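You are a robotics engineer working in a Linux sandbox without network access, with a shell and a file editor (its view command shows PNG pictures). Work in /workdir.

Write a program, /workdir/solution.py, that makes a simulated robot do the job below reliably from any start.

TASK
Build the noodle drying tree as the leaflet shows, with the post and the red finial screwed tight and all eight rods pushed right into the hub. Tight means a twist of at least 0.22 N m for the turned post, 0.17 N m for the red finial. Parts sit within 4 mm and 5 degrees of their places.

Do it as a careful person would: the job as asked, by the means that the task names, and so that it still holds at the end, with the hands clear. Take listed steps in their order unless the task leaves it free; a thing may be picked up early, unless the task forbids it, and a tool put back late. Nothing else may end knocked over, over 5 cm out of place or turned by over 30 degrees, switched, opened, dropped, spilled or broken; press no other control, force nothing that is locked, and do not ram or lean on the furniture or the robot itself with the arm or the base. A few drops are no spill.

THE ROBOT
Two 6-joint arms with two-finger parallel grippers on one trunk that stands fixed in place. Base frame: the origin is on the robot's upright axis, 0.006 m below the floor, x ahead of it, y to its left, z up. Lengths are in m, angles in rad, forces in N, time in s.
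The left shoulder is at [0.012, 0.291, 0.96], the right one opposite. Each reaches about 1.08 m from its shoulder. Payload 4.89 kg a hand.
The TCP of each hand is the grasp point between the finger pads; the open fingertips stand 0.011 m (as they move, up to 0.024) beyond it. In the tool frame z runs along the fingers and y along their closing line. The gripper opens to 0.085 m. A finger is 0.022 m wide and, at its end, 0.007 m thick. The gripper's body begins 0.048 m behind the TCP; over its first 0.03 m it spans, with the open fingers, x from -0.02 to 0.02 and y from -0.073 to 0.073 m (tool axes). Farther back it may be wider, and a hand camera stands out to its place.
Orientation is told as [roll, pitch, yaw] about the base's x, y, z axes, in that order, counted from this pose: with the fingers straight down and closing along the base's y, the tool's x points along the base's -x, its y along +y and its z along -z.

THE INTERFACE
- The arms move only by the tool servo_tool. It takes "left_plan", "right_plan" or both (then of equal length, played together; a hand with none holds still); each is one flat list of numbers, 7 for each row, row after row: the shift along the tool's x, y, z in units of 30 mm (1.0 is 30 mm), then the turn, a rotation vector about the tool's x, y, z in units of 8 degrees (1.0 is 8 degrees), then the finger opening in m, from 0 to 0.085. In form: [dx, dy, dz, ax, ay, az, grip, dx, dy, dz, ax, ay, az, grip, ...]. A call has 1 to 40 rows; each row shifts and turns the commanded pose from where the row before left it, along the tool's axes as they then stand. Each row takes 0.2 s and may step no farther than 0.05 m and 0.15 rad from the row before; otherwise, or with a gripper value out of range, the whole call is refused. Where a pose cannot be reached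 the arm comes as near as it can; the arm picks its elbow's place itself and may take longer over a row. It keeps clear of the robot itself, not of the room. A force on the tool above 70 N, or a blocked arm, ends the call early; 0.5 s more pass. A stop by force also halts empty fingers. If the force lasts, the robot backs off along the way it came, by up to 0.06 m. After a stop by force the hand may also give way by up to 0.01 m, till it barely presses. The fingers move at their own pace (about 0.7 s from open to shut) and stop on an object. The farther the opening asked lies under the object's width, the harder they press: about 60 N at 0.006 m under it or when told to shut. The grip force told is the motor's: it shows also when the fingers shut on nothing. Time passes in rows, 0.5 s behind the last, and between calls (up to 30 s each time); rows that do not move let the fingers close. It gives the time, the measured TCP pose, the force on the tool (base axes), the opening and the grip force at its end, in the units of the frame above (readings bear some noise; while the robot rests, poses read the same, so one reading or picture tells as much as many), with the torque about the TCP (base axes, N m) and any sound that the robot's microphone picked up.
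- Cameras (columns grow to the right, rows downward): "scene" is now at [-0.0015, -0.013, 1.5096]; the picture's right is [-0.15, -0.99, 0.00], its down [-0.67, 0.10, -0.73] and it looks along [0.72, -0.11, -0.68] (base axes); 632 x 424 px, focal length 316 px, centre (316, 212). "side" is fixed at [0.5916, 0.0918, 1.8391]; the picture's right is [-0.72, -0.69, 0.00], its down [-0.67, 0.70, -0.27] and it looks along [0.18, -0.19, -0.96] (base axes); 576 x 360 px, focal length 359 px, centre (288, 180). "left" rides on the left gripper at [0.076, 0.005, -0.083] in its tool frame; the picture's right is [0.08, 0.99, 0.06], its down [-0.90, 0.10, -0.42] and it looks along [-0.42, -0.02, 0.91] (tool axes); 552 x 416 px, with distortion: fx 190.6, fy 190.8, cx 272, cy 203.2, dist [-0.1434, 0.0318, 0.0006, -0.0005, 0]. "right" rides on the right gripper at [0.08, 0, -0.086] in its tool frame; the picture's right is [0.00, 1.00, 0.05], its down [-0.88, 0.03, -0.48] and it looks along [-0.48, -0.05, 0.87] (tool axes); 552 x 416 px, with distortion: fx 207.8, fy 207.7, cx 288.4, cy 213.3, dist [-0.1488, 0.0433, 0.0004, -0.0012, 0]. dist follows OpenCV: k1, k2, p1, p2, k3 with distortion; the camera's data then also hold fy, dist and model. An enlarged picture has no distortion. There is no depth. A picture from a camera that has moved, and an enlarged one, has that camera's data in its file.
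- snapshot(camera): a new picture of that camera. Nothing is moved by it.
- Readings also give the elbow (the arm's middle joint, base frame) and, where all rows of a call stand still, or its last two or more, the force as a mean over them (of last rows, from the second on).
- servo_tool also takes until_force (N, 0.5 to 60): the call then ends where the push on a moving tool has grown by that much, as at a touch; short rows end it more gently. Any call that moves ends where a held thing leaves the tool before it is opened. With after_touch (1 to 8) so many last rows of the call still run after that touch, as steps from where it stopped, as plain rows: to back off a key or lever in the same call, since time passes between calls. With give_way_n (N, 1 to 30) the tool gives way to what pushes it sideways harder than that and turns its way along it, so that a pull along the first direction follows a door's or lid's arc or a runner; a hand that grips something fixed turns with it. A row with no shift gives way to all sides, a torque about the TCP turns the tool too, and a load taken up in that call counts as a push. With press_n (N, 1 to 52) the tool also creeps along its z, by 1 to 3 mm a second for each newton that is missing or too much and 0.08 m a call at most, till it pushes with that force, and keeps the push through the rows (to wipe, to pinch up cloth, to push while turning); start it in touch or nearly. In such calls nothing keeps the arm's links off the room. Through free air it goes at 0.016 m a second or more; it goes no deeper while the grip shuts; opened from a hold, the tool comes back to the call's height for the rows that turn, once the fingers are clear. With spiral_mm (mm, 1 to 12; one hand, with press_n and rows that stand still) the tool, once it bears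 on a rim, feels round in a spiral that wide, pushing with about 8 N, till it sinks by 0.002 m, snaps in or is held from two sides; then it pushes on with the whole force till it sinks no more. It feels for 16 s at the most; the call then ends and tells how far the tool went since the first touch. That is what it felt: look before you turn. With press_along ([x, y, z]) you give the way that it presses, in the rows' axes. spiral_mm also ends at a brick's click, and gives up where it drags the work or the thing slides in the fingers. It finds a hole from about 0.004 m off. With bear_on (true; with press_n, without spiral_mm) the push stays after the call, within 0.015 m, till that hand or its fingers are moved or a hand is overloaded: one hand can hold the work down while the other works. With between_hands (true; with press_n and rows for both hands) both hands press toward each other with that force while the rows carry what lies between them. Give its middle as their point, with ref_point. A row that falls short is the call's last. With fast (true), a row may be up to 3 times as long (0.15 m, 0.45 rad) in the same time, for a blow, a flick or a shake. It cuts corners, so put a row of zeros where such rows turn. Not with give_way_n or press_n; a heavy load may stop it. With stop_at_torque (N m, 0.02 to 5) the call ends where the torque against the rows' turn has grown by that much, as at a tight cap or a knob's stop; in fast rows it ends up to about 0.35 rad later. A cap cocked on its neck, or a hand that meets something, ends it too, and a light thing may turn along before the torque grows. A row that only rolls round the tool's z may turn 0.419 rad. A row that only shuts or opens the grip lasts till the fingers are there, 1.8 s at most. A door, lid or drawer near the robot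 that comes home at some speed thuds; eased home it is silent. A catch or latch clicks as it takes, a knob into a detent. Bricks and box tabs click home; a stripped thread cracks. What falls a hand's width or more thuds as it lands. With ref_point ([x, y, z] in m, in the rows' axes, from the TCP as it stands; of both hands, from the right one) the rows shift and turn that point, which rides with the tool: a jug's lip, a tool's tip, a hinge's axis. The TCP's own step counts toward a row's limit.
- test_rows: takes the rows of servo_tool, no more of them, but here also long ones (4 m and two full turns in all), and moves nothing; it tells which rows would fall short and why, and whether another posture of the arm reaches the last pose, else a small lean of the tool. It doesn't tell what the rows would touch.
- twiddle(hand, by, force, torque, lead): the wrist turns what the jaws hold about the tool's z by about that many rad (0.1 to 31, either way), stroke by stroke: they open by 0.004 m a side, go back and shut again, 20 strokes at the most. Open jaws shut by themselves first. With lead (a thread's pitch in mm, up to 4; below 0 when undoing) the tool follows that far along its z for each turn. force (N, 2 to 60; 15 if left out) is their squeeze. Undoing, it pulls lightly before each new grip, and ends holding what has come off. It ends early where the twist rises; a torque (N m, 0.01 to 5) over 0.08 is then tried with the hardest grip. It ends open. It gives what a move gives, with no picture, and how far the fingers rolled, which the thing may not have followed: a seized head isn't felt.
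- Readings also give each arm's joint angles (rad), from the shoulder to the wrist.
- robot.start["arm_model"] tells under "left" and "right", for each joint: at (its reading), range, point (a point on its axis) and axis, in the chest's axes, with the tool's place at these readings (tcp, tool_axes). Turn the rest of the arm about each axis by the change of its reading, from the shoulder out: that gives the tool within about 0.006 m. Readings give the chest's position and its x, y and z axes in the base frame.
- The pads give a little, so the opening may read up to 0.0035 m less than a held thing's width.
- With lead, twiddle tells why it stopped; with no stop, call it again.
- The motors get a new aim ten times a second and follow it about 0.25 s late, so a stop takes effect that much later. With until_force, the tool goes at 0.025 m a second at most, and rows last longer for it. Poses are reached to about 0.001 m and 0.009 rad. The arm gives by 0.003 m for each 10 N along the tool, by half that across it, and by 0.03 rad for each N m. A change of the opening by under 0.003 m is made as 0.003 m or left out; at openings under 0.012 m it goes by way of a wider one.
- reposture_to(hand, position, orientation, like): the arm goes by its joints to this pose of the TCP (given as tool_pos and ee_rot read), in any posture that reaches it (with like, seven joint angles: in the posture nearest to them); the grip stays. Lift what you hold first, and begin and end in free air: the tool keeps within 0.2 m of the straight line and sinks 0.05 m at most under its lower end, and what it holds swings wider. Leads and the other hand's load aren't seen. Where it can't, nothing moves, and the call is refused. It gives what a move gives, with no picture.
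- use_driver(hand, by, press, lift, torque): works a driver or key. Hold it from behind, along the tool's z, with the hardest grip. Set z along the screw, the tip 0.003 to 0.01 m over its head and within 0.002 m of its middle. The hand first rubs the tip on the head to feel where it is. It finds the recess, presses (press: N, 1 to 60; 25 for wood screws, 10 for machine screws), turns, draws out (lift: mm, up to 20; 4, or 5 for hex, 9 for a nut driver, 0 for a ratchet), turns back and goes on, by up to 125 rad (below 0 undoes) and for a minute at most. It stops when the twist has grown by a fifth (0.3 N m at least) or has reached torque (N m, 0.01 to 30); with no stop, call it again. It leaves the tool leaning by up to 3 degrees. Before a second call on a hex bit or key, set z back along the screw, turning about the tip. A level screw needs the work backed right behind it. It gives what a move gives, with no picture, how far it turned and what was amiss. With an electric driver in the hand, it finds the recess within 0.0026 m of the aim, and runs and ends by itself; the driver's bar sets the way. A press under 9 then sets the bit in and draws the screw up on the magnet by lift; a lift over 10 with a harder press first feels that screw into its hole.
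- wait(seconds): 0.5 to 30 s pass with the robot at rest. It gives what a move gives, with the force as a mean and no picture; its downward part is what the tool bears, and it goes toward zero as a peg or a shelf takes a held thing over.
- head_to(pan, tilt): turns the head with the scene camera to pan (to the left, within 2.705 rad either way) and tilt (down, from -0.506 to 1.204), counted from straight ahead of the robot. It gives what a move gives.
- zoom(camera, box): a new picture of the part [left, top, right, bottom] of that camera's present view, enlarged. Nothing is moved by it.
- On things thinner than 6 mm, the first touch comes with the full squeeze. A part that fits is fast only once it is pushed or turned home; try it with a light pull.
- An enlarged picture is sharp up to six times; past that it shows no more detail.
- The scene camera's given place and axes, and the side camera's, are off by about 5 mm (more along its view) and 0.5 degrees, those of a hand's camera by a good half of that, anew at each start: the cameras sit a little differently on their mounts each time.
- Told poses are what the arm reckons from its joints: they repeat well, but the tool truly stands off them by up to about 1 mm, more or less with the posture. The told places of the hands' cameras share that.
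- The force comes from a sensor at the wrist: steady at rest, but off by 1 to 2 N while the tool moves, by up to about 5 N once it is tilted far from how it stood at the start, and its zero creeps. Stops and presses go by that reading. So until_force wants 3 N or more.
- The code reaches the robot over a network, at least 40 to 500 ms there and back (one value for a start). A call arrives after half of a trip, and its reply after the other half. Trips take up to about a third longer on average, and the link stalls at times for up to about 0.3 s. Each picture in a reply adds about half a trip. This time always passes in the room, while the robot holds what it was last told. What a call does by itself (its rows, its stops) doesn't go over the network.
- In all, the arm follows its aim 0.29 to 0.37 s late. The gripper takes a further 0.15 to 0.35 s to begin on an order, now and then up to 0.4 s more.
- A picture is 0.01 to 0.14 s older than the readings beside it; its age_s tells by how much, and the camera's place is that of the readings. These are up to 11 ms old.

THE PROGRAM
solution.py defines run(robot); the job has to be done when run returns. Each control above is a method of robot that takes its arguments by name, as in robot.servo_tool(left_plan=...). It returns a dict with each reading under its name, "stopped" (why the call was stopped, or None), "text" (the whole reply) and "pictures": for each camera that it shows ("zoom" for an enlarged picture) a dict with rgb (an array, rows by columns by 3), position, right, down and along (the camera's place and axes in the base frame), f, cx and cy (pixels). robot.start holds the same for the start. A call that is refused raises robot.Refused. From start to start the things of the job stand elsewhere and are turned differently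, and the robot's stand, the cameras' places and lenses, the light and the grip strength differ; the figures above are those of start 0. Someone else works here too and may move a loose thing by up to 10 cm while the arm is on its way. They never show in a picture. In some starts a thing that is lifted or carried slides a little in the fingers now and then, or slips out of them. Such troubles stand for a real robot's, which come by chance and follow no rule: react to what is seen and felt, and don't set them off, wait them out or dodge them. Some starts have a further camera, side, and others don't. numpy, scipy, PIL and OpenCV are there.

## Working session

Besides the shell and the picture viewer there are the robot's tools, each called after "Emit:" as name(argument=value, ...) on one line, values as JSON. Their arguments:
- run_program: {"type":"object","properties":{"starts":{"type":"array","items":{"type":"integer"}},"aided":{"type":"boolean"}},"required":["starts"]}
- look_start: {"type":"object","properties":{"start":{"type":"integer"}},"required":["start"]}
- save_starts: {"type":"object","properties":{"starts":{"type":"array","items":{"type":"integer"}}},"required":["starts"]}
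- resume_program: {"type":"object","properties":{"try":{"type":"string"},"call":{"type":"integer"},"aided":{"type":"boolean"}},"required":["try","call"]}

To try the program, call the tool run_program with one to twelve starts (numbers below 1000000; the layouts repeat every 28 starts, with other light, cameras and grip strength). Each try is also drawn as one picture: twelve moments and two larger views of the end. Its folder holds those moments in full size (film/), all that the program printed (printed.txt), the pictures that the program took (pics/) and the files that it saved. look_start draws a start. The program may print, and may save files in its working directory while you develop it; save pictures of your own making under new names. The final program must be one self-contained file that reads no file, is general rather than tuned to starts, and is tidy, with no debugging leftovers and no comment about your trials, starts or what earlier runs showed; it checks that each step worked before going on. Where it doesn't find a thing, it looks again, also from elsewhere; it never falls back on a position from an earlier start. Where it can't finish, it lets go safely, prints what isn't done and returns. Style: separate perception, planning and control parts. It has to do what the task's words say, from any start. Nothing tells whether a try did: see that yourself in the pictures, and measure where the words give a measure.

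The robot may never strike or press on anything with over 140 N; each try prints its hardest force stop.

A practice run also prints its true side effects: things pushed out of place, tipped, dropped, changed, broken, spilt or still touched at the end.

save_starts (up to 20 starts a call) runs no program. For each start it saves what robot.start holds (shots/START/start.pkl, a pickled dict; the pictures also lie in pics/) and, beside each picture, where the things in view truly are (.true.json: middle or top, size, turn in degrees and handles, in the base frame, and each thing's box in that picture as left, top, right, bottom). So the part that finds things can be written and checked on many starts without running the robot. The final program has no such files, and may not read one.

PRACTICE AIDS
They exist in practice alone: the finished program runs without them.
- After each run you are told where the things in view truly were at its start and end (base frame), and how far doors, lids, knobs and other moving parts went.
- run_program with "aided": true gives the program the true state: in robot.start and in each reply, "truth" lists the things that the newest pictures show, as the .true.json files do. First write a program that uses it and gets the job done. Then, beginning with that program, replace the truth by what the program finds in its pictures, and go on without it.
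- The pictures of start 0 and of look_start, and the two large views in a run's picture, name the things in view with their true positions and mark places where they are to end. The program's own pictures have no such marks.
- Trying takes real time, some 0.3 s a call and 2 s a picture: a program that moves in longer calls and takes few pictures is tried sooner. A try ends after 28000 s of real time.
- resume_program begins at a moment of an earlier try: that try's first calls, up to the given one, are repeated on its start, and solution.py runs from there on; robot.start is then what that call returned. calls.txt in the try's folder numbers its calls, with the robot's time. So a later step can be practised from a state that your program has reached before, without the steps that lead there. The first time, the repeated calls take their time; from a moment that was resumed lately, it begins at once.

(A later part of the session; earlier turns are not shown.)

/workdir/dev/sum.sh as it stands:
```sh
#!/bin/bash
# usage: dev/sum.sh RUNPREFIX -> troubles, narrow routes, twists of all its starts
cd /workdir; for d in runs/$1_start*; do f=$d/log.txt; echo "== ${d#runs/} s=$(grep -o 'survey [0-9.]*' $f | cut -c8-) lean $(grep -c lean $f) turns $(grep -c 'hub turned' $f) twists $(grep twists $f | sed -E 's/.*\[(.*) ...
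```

Emit:
run_program(starts=[56,57,59,61,62,64,65,66,69,70,72,74], aided=true)

```text
start 56: the program ran to its end; ended at 863 s after 417 calls; force stops 0; side effects: none; picture: runs/020_start56/film.png
truly, at the start (base frame, m): marble foot middle [0.792, -0.066, 0.76], turned 105.0 degrees; eight-sided hub middle [0.978, -0.266, 0.767], turned -57.0 degrees; drying rod middle [0.921, 0.318, 0.769], turned 101.0 degrees; drying rod middle [0.929, 0.277, 0.769], turned 101.0 degrees; drying rod middle [0.937, 0.235, 0.769], turned 101.0 degrees; drying rod middle [0.944, 0.194, 0.769], turned 101.0 degrees; drying rod middle [0.779, -0.415, 0.769], turned 103.0 degrees; drying rod middle [0.788, -0.455, 0.769], turned 103.0 degrees; drying rod middle [0.795, -0.477, 0.769], turned 103.0 degrees; drying rod middle [0.807, -0.535, 0.769], turned 103.0 degrees; turned post middle [1.066, 0.088, 0.764], turned -145.0 degrees; red finial middle [0.792, -0.237, 0.76], turned -178.0 degrees; rod rest middle [0.793, -0.474, 0.758], turned -77.0 degrees; tonic water can middle [0.76, -0.741, 0.804], turned 115.0 degrees
truly, at the end (base frame, m): marble foot middle [0.793, -0.067, 0.76], turned 104.0 degrees; eight-sided hub middle [0.793, -0.067, 0.94], turned -89.0 degrees; drying rod middle [0.921, 0.316, 0.769], turned 101.0 degrees; drying rod middle [0.79, 0.03, 0.93], turned -179.0 degrees; drying rod middle [0.859, 0.005, 0.93], turned 139.0 degrees; drying rod middle [0.695, -0.068, 0.93], turned -89.0 degrees; drying rod middle [0.722, 0.0, 0.93], turned -133.0 degrees; drying rod middle [0.725, -0.137, 0.93], turned -45.0 degrees; drying rod middle [0.794, -0.165, 0.93], turned 0.0 degrees; drying rod middle [0.863, -0.134,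 0.93], turned 47.0 degrees; turned post middle [0.793, -0.067, 0.867], turned -28.0 degrees; red finial middle [0.793, -0.067, 0.975], turned 87.0 degrees
Stopped because no hand can get at the rod. Not done: pushing rod 8 in, checking the rods.
calls 417 cpu 51

start 57: the program ran to its end; ended at 1129 s after 630 calls; force stops 0; side effects: none; picture: runs/020_start57/film.png
truly, at the start (base frame, m): marble foot middle [0.706, 0.196, 0.755], turned 71.0 degrees; eight-sided hub middle [0.916, -0.033, 0.762], turned 154.0 degrees; drying rod middle [0.867, 0.487, 0.764], turned 121.0 degrees; drying rod middle [0.889, 0.45, 0.764], turned 121.0 degrees; drying rod middle [0.91, 0.415, 0.764], turned 121.0 degrees; drying rod middle [0.932, 0.378, 0.764], turned -59.0 degrees; drying rod middle [0.758, -0.226, 0.764], turned 78.0 degrees; drying rod middle [0.749, -0.268, 0.764], turned 78.0 degrees; drying rod middle [0.741, -0.308, 0.764], turned 78.0 degrees; drying rod middle [0.732, -0.35, 0.764], turned 78.0 degrees; turned post middle [0.96, 0.198, 0.758], turned 123.0 degrees; red finial middle [0.817, 0.015, 0.755], turned 125.0 degrees; rod rest middle [0.745, -0.288, 0.753], turned -102.0 degrees; post block middle [0.899, 0.255, 0.752], turned 94.0 degrees
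truly, at the end (base frame, m): marble foot middle [0.706, 0.196, 0.755], turned 71.0 degrees; eight-sided hub middle [0.707, 0.197, 0.943], turned -180.0 degrees; drying rod middle [0.778, 0.269, 0.932], turned 135.0 degrees; drying rod middle [0.707, 0.298, 0.932], turned 180.0 degrees; drying rod middle [0.633, 0.267, 0.932], turned -134.0 degrees; drying rod middle [0.808, 0.197, 0.932], turned 90.0 degrees; drying rod middle [0.635, 0.124, 0.932], turned -43.0 degrees; drying rod middle [0.708, 0.095, 0.931], turned 1.0 degrees; drying rod middle [0.779, 0.126, 0.932], turned 45.0 degrees; drying rod middle [0.605, 0.196, 0.932], turned -90.0 degrees; turned post middle [0.706, 0.196, 0.867], turned -26.0 degrees; red finial middle [0.706, 0.196, 0.979], turned -106.0 degrees
The noodle drying tree is built.
calls 630 cpu 50

start 59: the program did not end by itself; ended at 62 s after 44 calls; force stops 0; side effects: none; picture: runs/020_start59/film.png
truly, at the start (base frame, m): marble foot middle [0.828, 0.031, 0.752], turned -110.0 degrees; eight-sided hub middle [0.882, -0.15, 0.759], turned -89.0 degrees; drying rod middle [0.768, 0.38, 0.761], turned 119.0 degrees; drying rod middle [0.789, 0.342, 0.761], turned 119.0 degrees; drying rod middle [0.81, 0.304, 0.761], turned 119.0 degrees; drying rod middle [0.831, 0.266, 0.761], turned -61.0 degrees; drying rod middle [0.712, -0.25, 0.761], turned 106.0 degrees; drying rod middle [0.724, -0.291, 0.761], turned 106.0 degrees; drying rod middle [0.736, -0.333, 0.761], turned 106.0 degrees; drying rod middle [0.748, -0.375, 0.761], turned 106.0 degrees; turned post middle [1.038, 0.275, 0.756], turned 123.0 degrees; red finial middle [0.795, -0.179, 0.752], turned 19.0 degrees; rod rest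 middle [0.799, 0.324, 0.749], turned -61.0 degrees; rod rest middle [0.73, -0.311, 0.749], turned -74.0 degrees; post block middle [0.992, 0.219, 0.749], turned -54.0 degrees
truly, at the end (base frame, m): marble foot middle [0.828, 0.031, 0.752], turned -110.0 degrees; eight-sided hub middle [0.882, -0.15, 0.759], turned -89.0 degrees; drying rod middle [0.768, 0.38, 0.761], turned 119.0 degrees; drying rod middle [0.789, 0.342, 0.761], turned 119.0 degrees; drying rod middle [0.81, 0.304, 0.761], turned 119.0 degrees; drying rod middle [0.831, 0.266, 0.761], turned -61.0 degrees; drying rod middle [0.712, -0.25, 0.761], turned 106.0 degrees; drying rod middle [0.724, -0.291, 0.761], turned 106.0 degrees; drying rod middle [0.736, -0.333, 0.761], turned 106.0 degrees; drying rod middle [0.748, -0.375, 0.761], turned 106.0 degrees; turned post middle [1.038, 0.275, 0.756], turned 123.0 degrees; red finial middle [0.795, -0.179, 0.752], turned 19.0 degrees

start 61: the program ran to its end; ended at 880 s after 422 calls; force stops 0; side effects: none; picture: runs/020_start61/film.png
truly, at the start (base frame, m): marble foot middle [0.803, 0.069, 0.756], turned 174.0 degrees; eight-sided hub middle [0.956, -0.112, 0.762], turned 140.0 degrees; drying rod middle [0.985, 0.424, 0.764], turned 60.0 degrees; drying rod middle [0.964, 0.388, 0.764], turned 60.0 degrees; drying rod middle [0.945, 0.355, 0.764], turned 60.0 degrees; drying rod middle [0.924, 0.317, 0.764], turned 60.0 degrees; drying rod middle [0.938, -0.251, 0.764], turned -78.0 degrees; drying rod middle [0.946, -0.291, 0.764], turned 102.0 degrees; drying rod middle [0.954, -0.329, 0.764], turned 102.0 degrees; drying rod middle [0.963, -0.371, 0.764], turned 102.0 degrees; turned post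 middle [1.027, 0.1, 0.759], turned 46.0 degrees; red finial middle [0.837, -0.125, 0.756], turned -67.0 degrees; post block middle [0.947, 0.142, 0.779], turned -87.0 degrees
truly, at the end (base frame, m): marble foot middle [0.803, 0.069, 0.756], turned 174.0 degrees; eight-sided hub middle [0.803, 0.069, 0.934], turned 160.0 degrees; drying rod middle [0.891, 0.108, 0.924], turned 115.0 degrees; drying rod middle [0.837, 0.159, 0.924], turned 159.0 degrees; drying rod middle [0.768, -0.022, 0.924], turned -21.0 degrees; drying rod middle [0.714, 0.029, 0.924], turned -65.0 degrees; drying rod middle [0.711, 0.103, 0.924], turned 69.0 degrees; drying rod middle [0.843, -0.02, 0.924], turned 25.0 degrees; drying rod middle [0.762, 0.157, 0.924], turned -155.0 degrees; drying rod middle [0.894, 0.037, 0.924], turned 71.0 degrees; turned post middle [0.803, 0.069, 0.862], turned 22.0 degrees; red finial middle [0.803, 0.069, 0.969], turned 136.0 degrees
The noodle drying tree is built.
calls 422 cpu 39

start 62: the program ran to its end; ended at 962 s after 451 calls; force stops 0; side effects: none; picture: runs/020_start62/film.png
truly, at the start (base frame, m): marble foot middle [0.674, 0.004, 0.747], turned -158.0 degrees; eight-sided hub middle [0.903, -0.089, 0.754], turned -175.0 degrees; drying rod middle [0.838, 0.359, 0.756], turned 100.0 degrees; drying rod middle [0.846, 0.316, 0.756], turned 100.0 degrees; drying rod middle [0.853, 0.275, 0.756], turned 100.0 degrees; drying rod middle [0.861, 0.23, 0.756], turned 100.0 degrees; drying rod middle [0.654, -0.31, 0.756], turned 112.0 degrees; drying rod middle [0.67, -0.35, 0.756], turned 112.0 degrees; drying rod middle [0.686, -0.389, 0.756], turned 112.0 degrees; drying rod middle [0.702, -0.429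, 0.756], turned 112.0 degrees; turned post middle [0.947, 0.029, 0.76], turned -126.0 degrees; red finial middle [0.719, -0.18, 0.747], turned -11.0 degrees; rod rest middle [0.678, -0.369, 0.745], turned -68.0 degrees; post block middle [0.897, 0.121, 0.744], turned -47.0 degrees; rod rest middle [0.849, 0.296, 0.745], turned -80.0 degrees; tonic water can middle [0.881, -0.342, 0.79], turned 138.0 degrees
truly, at the end (base frame, m): marble foot middle [0.673, 0.004, 0.747], turned -163.0 degrees; eight-sided hub middle [0.673, 0.004, 0.938], turned -175.0 degrees; drying rod middle [0.838, 0.359, 0.756], turned 100.0 degrees; drying rod middle [0.665, 0.107, 0.927], turned -175.0 degrees; drying rod middle [0.739, 0.084, 0.927], turned 140.0 degrees; drying rod middle [0.777, 0.012, 0.927], turned 95.0 degrees; drying rod middle [0.594, 0.071, 0.927], turned -130.0 degrees; drying rod middle [0.752, -0.063, 0.927], turned 50.0 degrees; drying rod middle [0.68, -0.099, 0.927], turned 3.0 degrees; drying rod middle [0.606, -0.075, 0.928], turned -40.0 degrees; turned post middle [0.673, 0.004, 0.861], turned 50.0 degrees; red finial middle [0.673, 0.004, 0.975], turned -92.0 degrees
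Stopped because no hand can get at the rod. Not done: pushing rod 8 in, checking the rods.
calls 451 cpu 56

start 64: the program ran to its end; ended at 1367 s after 622 calls; force stops 0; side effects: none; picture: runs/020_start64/film.png
truly, at the start (base frame, m): marble foot middle [0.864, 0.052, 0.75], turned -84.0 degrees; eight-sided hub middle [1.045, -0.029, 0.758], turned -123.0 degrees; drying rod middle [0.82, 0.466, 0.76], turned 52.0 degrees; drying rod middle [0.792, 0.429, 0.76], turned 52.0 degrees; drying rod middle [0.763, 0.393, 0.76], turned 52.0 degrees; drying rod middle [0.737, 0.358, 0.76], turned 52.0 degrees; drying rod middle [0.936, -0.232, 0.76], turned 74.0 degrees; drying rod middle [0.923, -0.277, 0.76], turned 74.0 degrees; drying rod middle [0.911, -0.319, 0.76], turned 74.0 degrees; drying rod middle [0.897, -0.366, 0.76], turned 74.0 degrees; turned post middle [1.071, 0.249, 0.754], turned -92.0 degrees; red finial middle [0.961, -0.092, 0.75], turned 168.0 degrees; rod rest middle [0.778, 0.412, 0.748], turned -128.0 degrees; post block middle [0.972, 0.259, 0.747], turned -80.0 degrees; tonic water can middle [0.779, -0.523, 0.792], turned -152.0 degrees
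truly, at the end (base frame, m): marble foot middle [0.867, 0.051, 0.75], turned -85.0 degrees; eight-sided hub middle [0.868, 0.052, 0.953], turned 139.0 degrees; drying rod middle [0.862, 0.161, 0.941], turned 3.0 degrees; drying rod middle [0.95, -0.021, 0.941], turned 50.0 degrees; drying rod middle [0.977, 0.06, 0.941], turned -86.0 degrees; drying rod middle [0.939, 0.135, 0.941], turned -40.0 degrees; drying rod middle [0.784, 0.122, 0.941], turned -129.0 degrees; drying rod middle [0.758, 0.042, 0.941], turned -84.0 degrees; drying rod middle [0.796, -0.032, 0.941], turned -43.0 degrees; drying rod middle [0.875, -0.058, 0.941], turned 3.0 degrees; turned post middle [0.867, 0.051, 0.871], turned 35.0 degrees; red finial middle [0.867, 0.051, 0.992], turned -143.0 degrees
The noodle drying tree is built.
calls 622 cpu 48

start 65: the program ran to its end; ended at 1516 s after 657 calls; force stops 0; side effects: none; picture: runs/020_start65/film.png
truly, at the start (base frame, m): marble foot middle [0.698, 0.028, 0.763], turned -74.0 degrees; eight-sided hub middle [0.884, -0.1, 0.77], turned 15.0 degrees; drying rod middle [0.756, 0.484, 0.772], turned 84.0 degrees; drying rod middle [0.751, 0.438, 0.772], turned 84.0 degrees; drying rod middle [0.746, 0.392, 0.772], turned 84.0 degrees; drying rod middle [0.741, 0.346, 0.772], turned 84.0 degrees; drying rod middle [0.859, -0.216, 0.772], turned 63.0 degrees; drying rod middle [0.838, -0.257, 0.772], turned 63.0 degrees; drying rod middle [0.818, -0.299, 0.772], turned 63.0 degrees; drying rod middle [0.797, -0.34, 0.772], turned 63.0 degrees; turned post middle [0.947, 0.218, 0.767], turned -86.0 degrees; red finial middle [0.765, -0.138, 0.763], turned 95.0 degrees; rod rest middle [0.749,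 0.417, 0.76], turned -96.0 degrees; post block middle [0.883, 0.259, 0.759], turned -85.0 degrees
truly, at the end (base frame, m): marble foot middle [0.698, 0.028, 0.763], turned -74.0 degrees; eight-sided hub middle [0.698, 0.027, 0.965], turned -3.0 degrees; drying rod middle [0.808, 0.025, 0.953], turned 90.0 degrees; drying rod middle [0.779, 0.102, 0.953], turned 133.0 degrees; drying rod middle [0.702, 0.137, 0.953], turned 179.0 degrees; drying rod middle [0.588, 0.032, 0.953], turned -92.0 degrees; drying rod middle [0.621, 0.108, 0.953], turned -135.0 degrees; drying rod middle [0.615, -0.044, 0.953], turned -49.0 degrees; drying rod middle [0.691, -0.083, 0.953], turned -4.0 degrees; drying rod middle [0.772, -0.054, 0.953], turned 42.0 degrees; turned post middle [0.698, 0.028, 0.883], turned 143.0 degrees; red finial middle [0.698, 0.028, 1.004], turned -137.0 degrees
The noodle drying tree is built.
calls 657 cpu 67

start 66: the program ran to its end; ended at 974 s after 447 calls; force stops 0; side effects: none; picture: runs/020_start66/film.png
truly, at the start (base frame, m): marble foot middle [0.738, 0.077, 0.75], turned -173.0 degrees; eight-sided hub middle [0.906, -0.092, 0.757], turned -5.0 degrees; drying rod middle [0.924, 0.387, 0.758], turned 49.0 degrees; drying rod middle [0.897, 0.357, 0.758], turned 49.0 degrees; drying rod middle [0.869, 0.325, 0.758], turned 49.0 degrees; drying rod middle [0.839, 0.291, 0.758], turned 49.0 degrees; drying rod middle [0.79, -0.23, 0.758], turned 84.0 degrees; drying rod middle [0.785, -0.275, 0.758], turned 84.0 degrees; drying rod middle [0.781, -0.315, 0.758], turned 84.0 degrees; drying rod middle [0.788, -0.341, 0.758], turned 84.0 degrees; turned post middle [0.986, 0.055, 0.754], turned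 14.0 degrees; red finial middle [0.782, -0.127, 0.75], turned 8.0 degrees; rod rest middle [0.783, -0.295, 0.747], turned -96.0 degrees; plum tomatoes tin middle [0.859, -0.508, 0.789], turned -17.0 degrees; rod rest middle [0.882, 0.34, 0.747], turned -131.0 degrees
truly, at the end (base frame, m): marble foot middle [0.735, 0.08, 0.75], turned 165.0 degrees; eight-sided hub middle [0.736, 0.08, 0.936], turned -30.0 degrees; drying rod middle [0.824, 0.032, 0.925], turned 62.0 degrees; drying rod middle [0.833, 0.109, 0.925], turned -73.0 degrees; drying rod middle [0.784, 0.169, 0.925], turned -28.0 degrees; drying rod middle [0.709, 0.178, 0.925], turned -164.0 degrees; drying rod middle [0.648, 0.13, 0.925], turned -120.0 degrees; drying rod middle [0.761, -0.017, 0.925], turned 14.0 degrees; drying rod middle [0.685, -0.007, 0.926], turned -31.0 degrees; drying rod middle [0.639, 0.053, 0.926], turned -75.0 degrees; turned post middle [0.735, 0.08, 0.861], turned -133.0 degrees; red finial middle [0.735, 0.08, 0.972], turned 168.0 degrees
The noodle drying tree is built.
calls 447 cpu 49

start 69: the program ran to its end; ended at 1094 s after 437 calls; force stops 0; side effects: none; picture: runs/020_start69/film.png
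truly, at the start (base frame, m): marble foot middle [0.859, 0.288, 0.762], turned 114.0 degrees; eight-sided hub middle [0.947, 0.044, 0.77], turned -151.0 degrees; drying rod middle [0.753, 0.708, 0.772], turned 68.0 degrees; drying rod middle [0.736, 0.666, 0.772], turned 68.0 degrees; drying rod middle [0.718, 0.624, 0.772], turned 68.0 degrees; drying rod middle [0.702, 0.584, 0.772], turned 68.0 degrees; drying rod middle [0.728, 0.03, 0.772], turned 93.0 degrees; drying rod middle [0.73, -0.015, 0.772], turned 93.0 degrees; drying rod middle [0.732, -0.058, 0.772], turned 93.0 degrees; drying rod middle [0.735, -0.106, 0.772], turned -87.0 degrees; turned post middle [0.885, 0.433, 0.766], turned -152.0 degrees; red finial middle [0.818, 0.134, 0.762], turned -43.0 degrees; table salt box middle [0.654, 0.171, 0.807], turned 41.0 degrees; rod rest middle [0.731, -0.037, 0.76], turned -87.0 degrees; rod rest middle [0.727, 0.646, 0.76], turned -112.0 degrees; post block middle [0.816, 0.478, 0.759], turned -58.0 degrees
truly, at the end (base frame, m): marble foot middle [0.859, 0.288, 0.762], turned 114.0 degrees; eight-sided hub middle [0.859, 0.288, 0.961], turned -176.0 degrees; drying rod middle [0.752, 0.28, 0.949], turned -86.0 degrees; drying rod middle [0.932, 0.368, 0.95], turned -43.0 degrees; drying rod middle [0.851, 0.396, 0.949], turned 4.0 degrees; drying rod middle [0.777, 0.359, 0.949], turned 50.0 degrees; drying rod middle [0.869, 0.181, 0.949], turned 5.0 degrees; drying rod middle [0.967, 0.294, 0.95], turned 96.0 degrees; drying rod middle [0.941, 0.218, 0.949], turned 49.0 degrees; drying rod middle [0.788, 0.207, 0.95], turned 139.0 degrees; turned post middle [0.859, 0.288, 0.881], turned -112.0 degrees; red finial middle [0.859, 0.288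, 0.999], turned -3.0 degrees
The noodle drying tree is built.
calls 437 cpu 49

start 70: the program ran to its end; ended at 864 s after 411 calls; force stops 0; side effects: none; picture: runs/020_start70/film.png
truly, at the start (base frame, m): marble foot middle [0.821, -0.041, 0.764], turned -109.0 degrees; eight-sided hub middle [0.767, -0.192, 0.771], turned -103.0 degrees; drying rod middle [0.764, 0.404, 0.773], turned 81.0 degrees; drying rod middle [0.758, 0.363, 0.773], turned 81.0 degrees; drying rod middle [0.751, 0.321, 0.773], turned 81.0 degrees; drying rod middle [0.745, 0.279, 0.773], turned 81.0 degrees; drying rod middle [0.643, -0.301, 0.773], turned 99.0 degrees; drying rod middle [0.649, -0.343, 0.773], turned 99.0 degrees; drying rod middle [0.656, -0.385, 0.773], turned 99.0 degrees; drying rod middle [0.662, -0.426, 0.773], turned 99.0 degrees; turned post middle [0.816, 0.126, 0.768], turned 175.0 degrees; red finial middle [0.612, -0.158, 0.764], turned -147.0 degrees; rod rest middle [0.652, -0.363, 0.762], turned -81.0 degrees; table salt box middle [0.893, -0.512, 0.81], turned -13.0 degrees
truly, at the end (base frame, m): marble foot middle [0.821, -0.04, 0.764], turned -109.0 degrees; eight-sided hub middle [0.821, -0.04, 0.948], turned -68.0 degrees; drying rod middle [0.914, -0.004, 0.938], turned 112.0 degrees; drying rod middle [0.861, 0.051, 0.937], turned 157.0 degrees; drying rod middle [0.729, -0.078, 0.937], turned -67.0 degrees; drying rod middle [0.782, 0.052, 0.937], turned -156.0 degrees; drying rod middle [0.859, -0.132, 0.937], turned 23.0 degrees; drying rod middle [0.782, -0.132, 0.937], turned -22.0 degrees; drying rod middle [0.729, -0.001, 0.937], turned -112.0 degrees; drying rod middle [0.913, -0.077, 0.937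], turned 68.0 degrees; turned post middle [0.821, -0.04, 0.874], turned 71.0 degrees; red finial middle [0.821, -0.04, 0.984], turned 173.0 degrees
The noodle drying tree is built.
calls 411 cpu 48

start 72: the program ran to its end; ended at 1074 s after 458 calls; force stops 0; side effects: none; picture: runs/020_start72/film.png
truly, at the start (base frame, m): marble foot middle [0.774, 0.184, 0.762], turned -60.0 degrees; eight-sided hub middle [0.925, -0.012, 0.769], turned -100.0 degrees; drying rod middle [0.664, 0.636, 0.771], turned 89.0 degrees; drying rod middle [0.663, 0.591, 0.771], turned 89.0 degrees; drying rod middle [0.663, 0.545, 0.771], turned 89.0 degrees; drying rod middle [0.655, 0.5, 0.771], turned 89.0 degrees; drying rod middle [0.803, -0.135, 0.771], turned 88.0 degrees; drying rod middle [0.806, -0.161, 0.771], turned 89.0 degrees; drying rod middle [0.805, -0.207, 0.771], turned 89.0 degrees; drying rod middle [0.805, -0.253, 0.771], turned 89.0 degrees; turned post middle [0.71, 0.339, 0.765], turned 79.0 degrees; red finial middle [0.786, -0.03, 0.762], turned -101.0 degrees; rod rest middle [0.663, 0.569, 0.759], turned -91.0 degrees; post block middle [0.763, 0.394, 0.759], turned -22.0 degrees; rod rest middle [0.806, -0.183, 0.759], turned -91.0 degrees
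truly, at the end (base frame, m): marble foot middle [0.774, 0.183, 0.762], turned -60.0 degrees; eight-sided hub middle [0.774, 0.183, 0.962], turned -40.0 degrees; drying rod middle [0.702, 0.102, 0.95], turned -42.0 degrees; drying rod middle [0.844, 0.266, 0.95], turned 140.0 degrees; drying rod middle [0.692, 0.254, 0.95], turned -131.0 degrees; drying rod middle [0.766, 0.291, 0.95], turned -176.0 degrees; drying rod middle [0.882, 0.191, 0.95], turned 95.0 degrees; drying rod middle [0.856, 0.113, 0.951], turned 49.0 degrees; drying rod middle [0.78, 0.075, 0.951], turned 3.0 degrees; drying rod middle [0.665, 0.176, 0.951], turned -86.0 degrees; turned post middle [0.774, 0.183, 0.881], turned -53.0 degrees; red finial middle [0.774, 0.183, 1.0], turned -163.0 degrees
The noodle drying tree is built.
calls 458 cpu 53

start 74: the program ran to its end; ended at 919 s after 407 calls; force stops 0; side effects: none; picture: runs/020_start74/film.png
truly, at the start (base frame, m): marble foot middle [0.751, 0.187, 0.756], turned -160.0 degrees; eight-sided hub middle [0.89, -0.052, 0.764], turned -85.0 degrees; drying rod middle [0.826, 0.534, 0.765], turned 89.0 degrees; drying rod middle [0.825, 0.487, 0.765], turned 89.0 degrees; drying rod middle [0.825, 0.444, 0.765], turned 89.0 degrees; drying rod middle [0.824, 0.397, 0.765], turned 89.0 degrees; drying rod middle [0.744, -0.154, 0.765], turned -77.0 degrees; drying rod middle [0.754, -0.198, 0.765], turned 103.0 degrees; drying rod middle [0.764, -0.244, 0.765], turned 103.0 degrees; drying rod middle [0.774, -0.286, 0.765], turned 103.0 degrees; turned post middle [0.995, 0.292, 0.76], turned 90.0 degrees; red finial middle [0.685, -0.045, 0.756], turned -140.0 degrees; rod rest middle [0.759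, -0.221, 0.754], turned -77.0 degrees; caster sugar pack middle [0.817, -0.462, 0.826], turned 1.0 degrees
truly, at the end (base frame, m): marble foot middle [0.751, 0.188, 0.756], turned -159.0 degrees; eight-sided hub middle [0.751, 0.188, 0.953], turned -137.0 degrees; drying rod middle [0.757, 0.295, 0.941], turned 176.0 degrees; drying rod middle [0.83, 0.26, 0.941], turned 132.0 degrees; drying rod middle [0.858, 0.184, 0.941], turned 87.0 degrees; drying rod middle [0.823, 0.11, 0.941], turned 43.0 degrees; drying rod middle [0.68, 0.267, 0.941], turned 42.0 degrees; drying rod middle [0.745, 0.082, 0.941], turned -4.0 degrees; drying rod middle [0.645, 0.193, 0.942], turned -92.0 degrees; drying rod middle [0.673, 0.117, 0.942], turned -48.0 degrees; turned post middle [0.751, 0.188, 0.873], turned 53.0 degrees; red finial middle [0.751, 0.188, 0.991], turned -18.0 degrees
The noodle drying tree is built.
calls 407 cpu 43
```

```bash
cd /workdir && dev/sum.sh 020 2>&1 | tail -80; ls runs | tail -15
```

```text
== 020_start56 s=0.9335 lean 0 turns 0 twists 21(0.16 0.19 0.36) 32(0.24 0.17 0.47) 
[392] TROUBLE no hand can get at the rod
[392] TROUBLE no hand can get at the rod
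[399] TROUBLE no hand can get at the rod
[399] TROUBLE no hand can get at the rod
[399] TROUBLE no hand can get at the rod
[405] TROUBLE no hand can get at the rod
[405] TROUBLE no hand can get at the rod
[405] TROUBLE no hand can get at the rod
== 020_start57 s=0.9747 lean 1 turns 0 twists 14(0.19 0.18 0.36) 24(0.06 0.04 -0.06) 24(0.06 0.04 -0.06) 26(-0.05 -0.08 -0.06) 25(0.03 0.01 -0.12) 27(-0.05 -0.06 0.04) 9(0.12 0.22 0.38) 
[155] TROUBLE the hub is not seen in the right hand
[438] TROUBLE the finial does not get tight
grep: runs/020_start59/log.txt: No such file or directory
grep: runs/020_start59/log.txt: No such file or directory
grep: runs/020_start59/log.txt: No such file or directory
grep: runs/020_start59/log.txt: No such file or directory
== 020_start59 s= lean  turns  twists 
grep: runs/020_start59/log.txt: No such file or directory
grep: runs/020_start59/log.txt: No such file or directory
== 020_start61 s=0.9302 lean 0 turns 0 twists 31(0.22 0.27 0.53) 17(0.19 0.19 0.41) 
== 020_start62 s=0.9939 lean 2 turns 0 twists 35(0.39 0.38 0.53) 33(0.2 0.2 0.41) 
[426] TROUBLE no hand can get at the rod
[426] TROUBLE no hand can get at the rod
[433] TROUBLE no hand can get at the rod
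[433] TROUBLE no hand can get at the rod
[433] TROUBLE no hand can get at the rod
[439] TROUBLE no hand can get at the rod
[439] TROUBLE no hand can get at the rod
[439] TROUBLE no hand can get at the rod
awk: cmd. line:1: (FILENAME=- FNR=3) fatal: attempt to access field -1
== 020_start64 s=1.051 lean 0 turns 1 twists 36(0.3 0.33 0.44) 7(0. 0. 0.02) 
== 020_start65 s=1.052 lean 27 turns 0 twists 32(0.23 0.32 0.38) 17(0.22 0.23 0.44) 
[476] TROUBLE the rod did not go in
[509] TROUBLE the rod did not go in
[553] TROUBLE the rod did not go in
== 020_start66 s=0.9705 lean 0 turns 0 twists 28(0.2 0.2 0.42) 36(0.31 0.34 0.53) 
== 020_start69 s=1.033 lean 0 turns 0 twists 27(0.26 0.28 0.54) 21(0.12 0.13 0.33) 
== 020_start70 s=0.9592 lean 0 turns 0 twists 19(0.14 0.15 0.33) 23(0.16 0.18 0.42) 
== 020_start72 s=1.039 lean 1 turns 0 twists 36(0.31 0.32 0.4) 29(0.26 0.25 0.34) 
[51] TROUBLE the left hand did not get hold of the post
== 020_start74 s=1.02 lean 0 turns 0 twists 28(0.21 0.2 0.49) 23(0.17 0.18 0.48) 
019_start45
019_start47
019_start7
020_start56
020_start57
020_start59
020_start61
020_start62
020_start64
020_start65
020_start66
020_start69
020_start70
020_start72
020_start74
```

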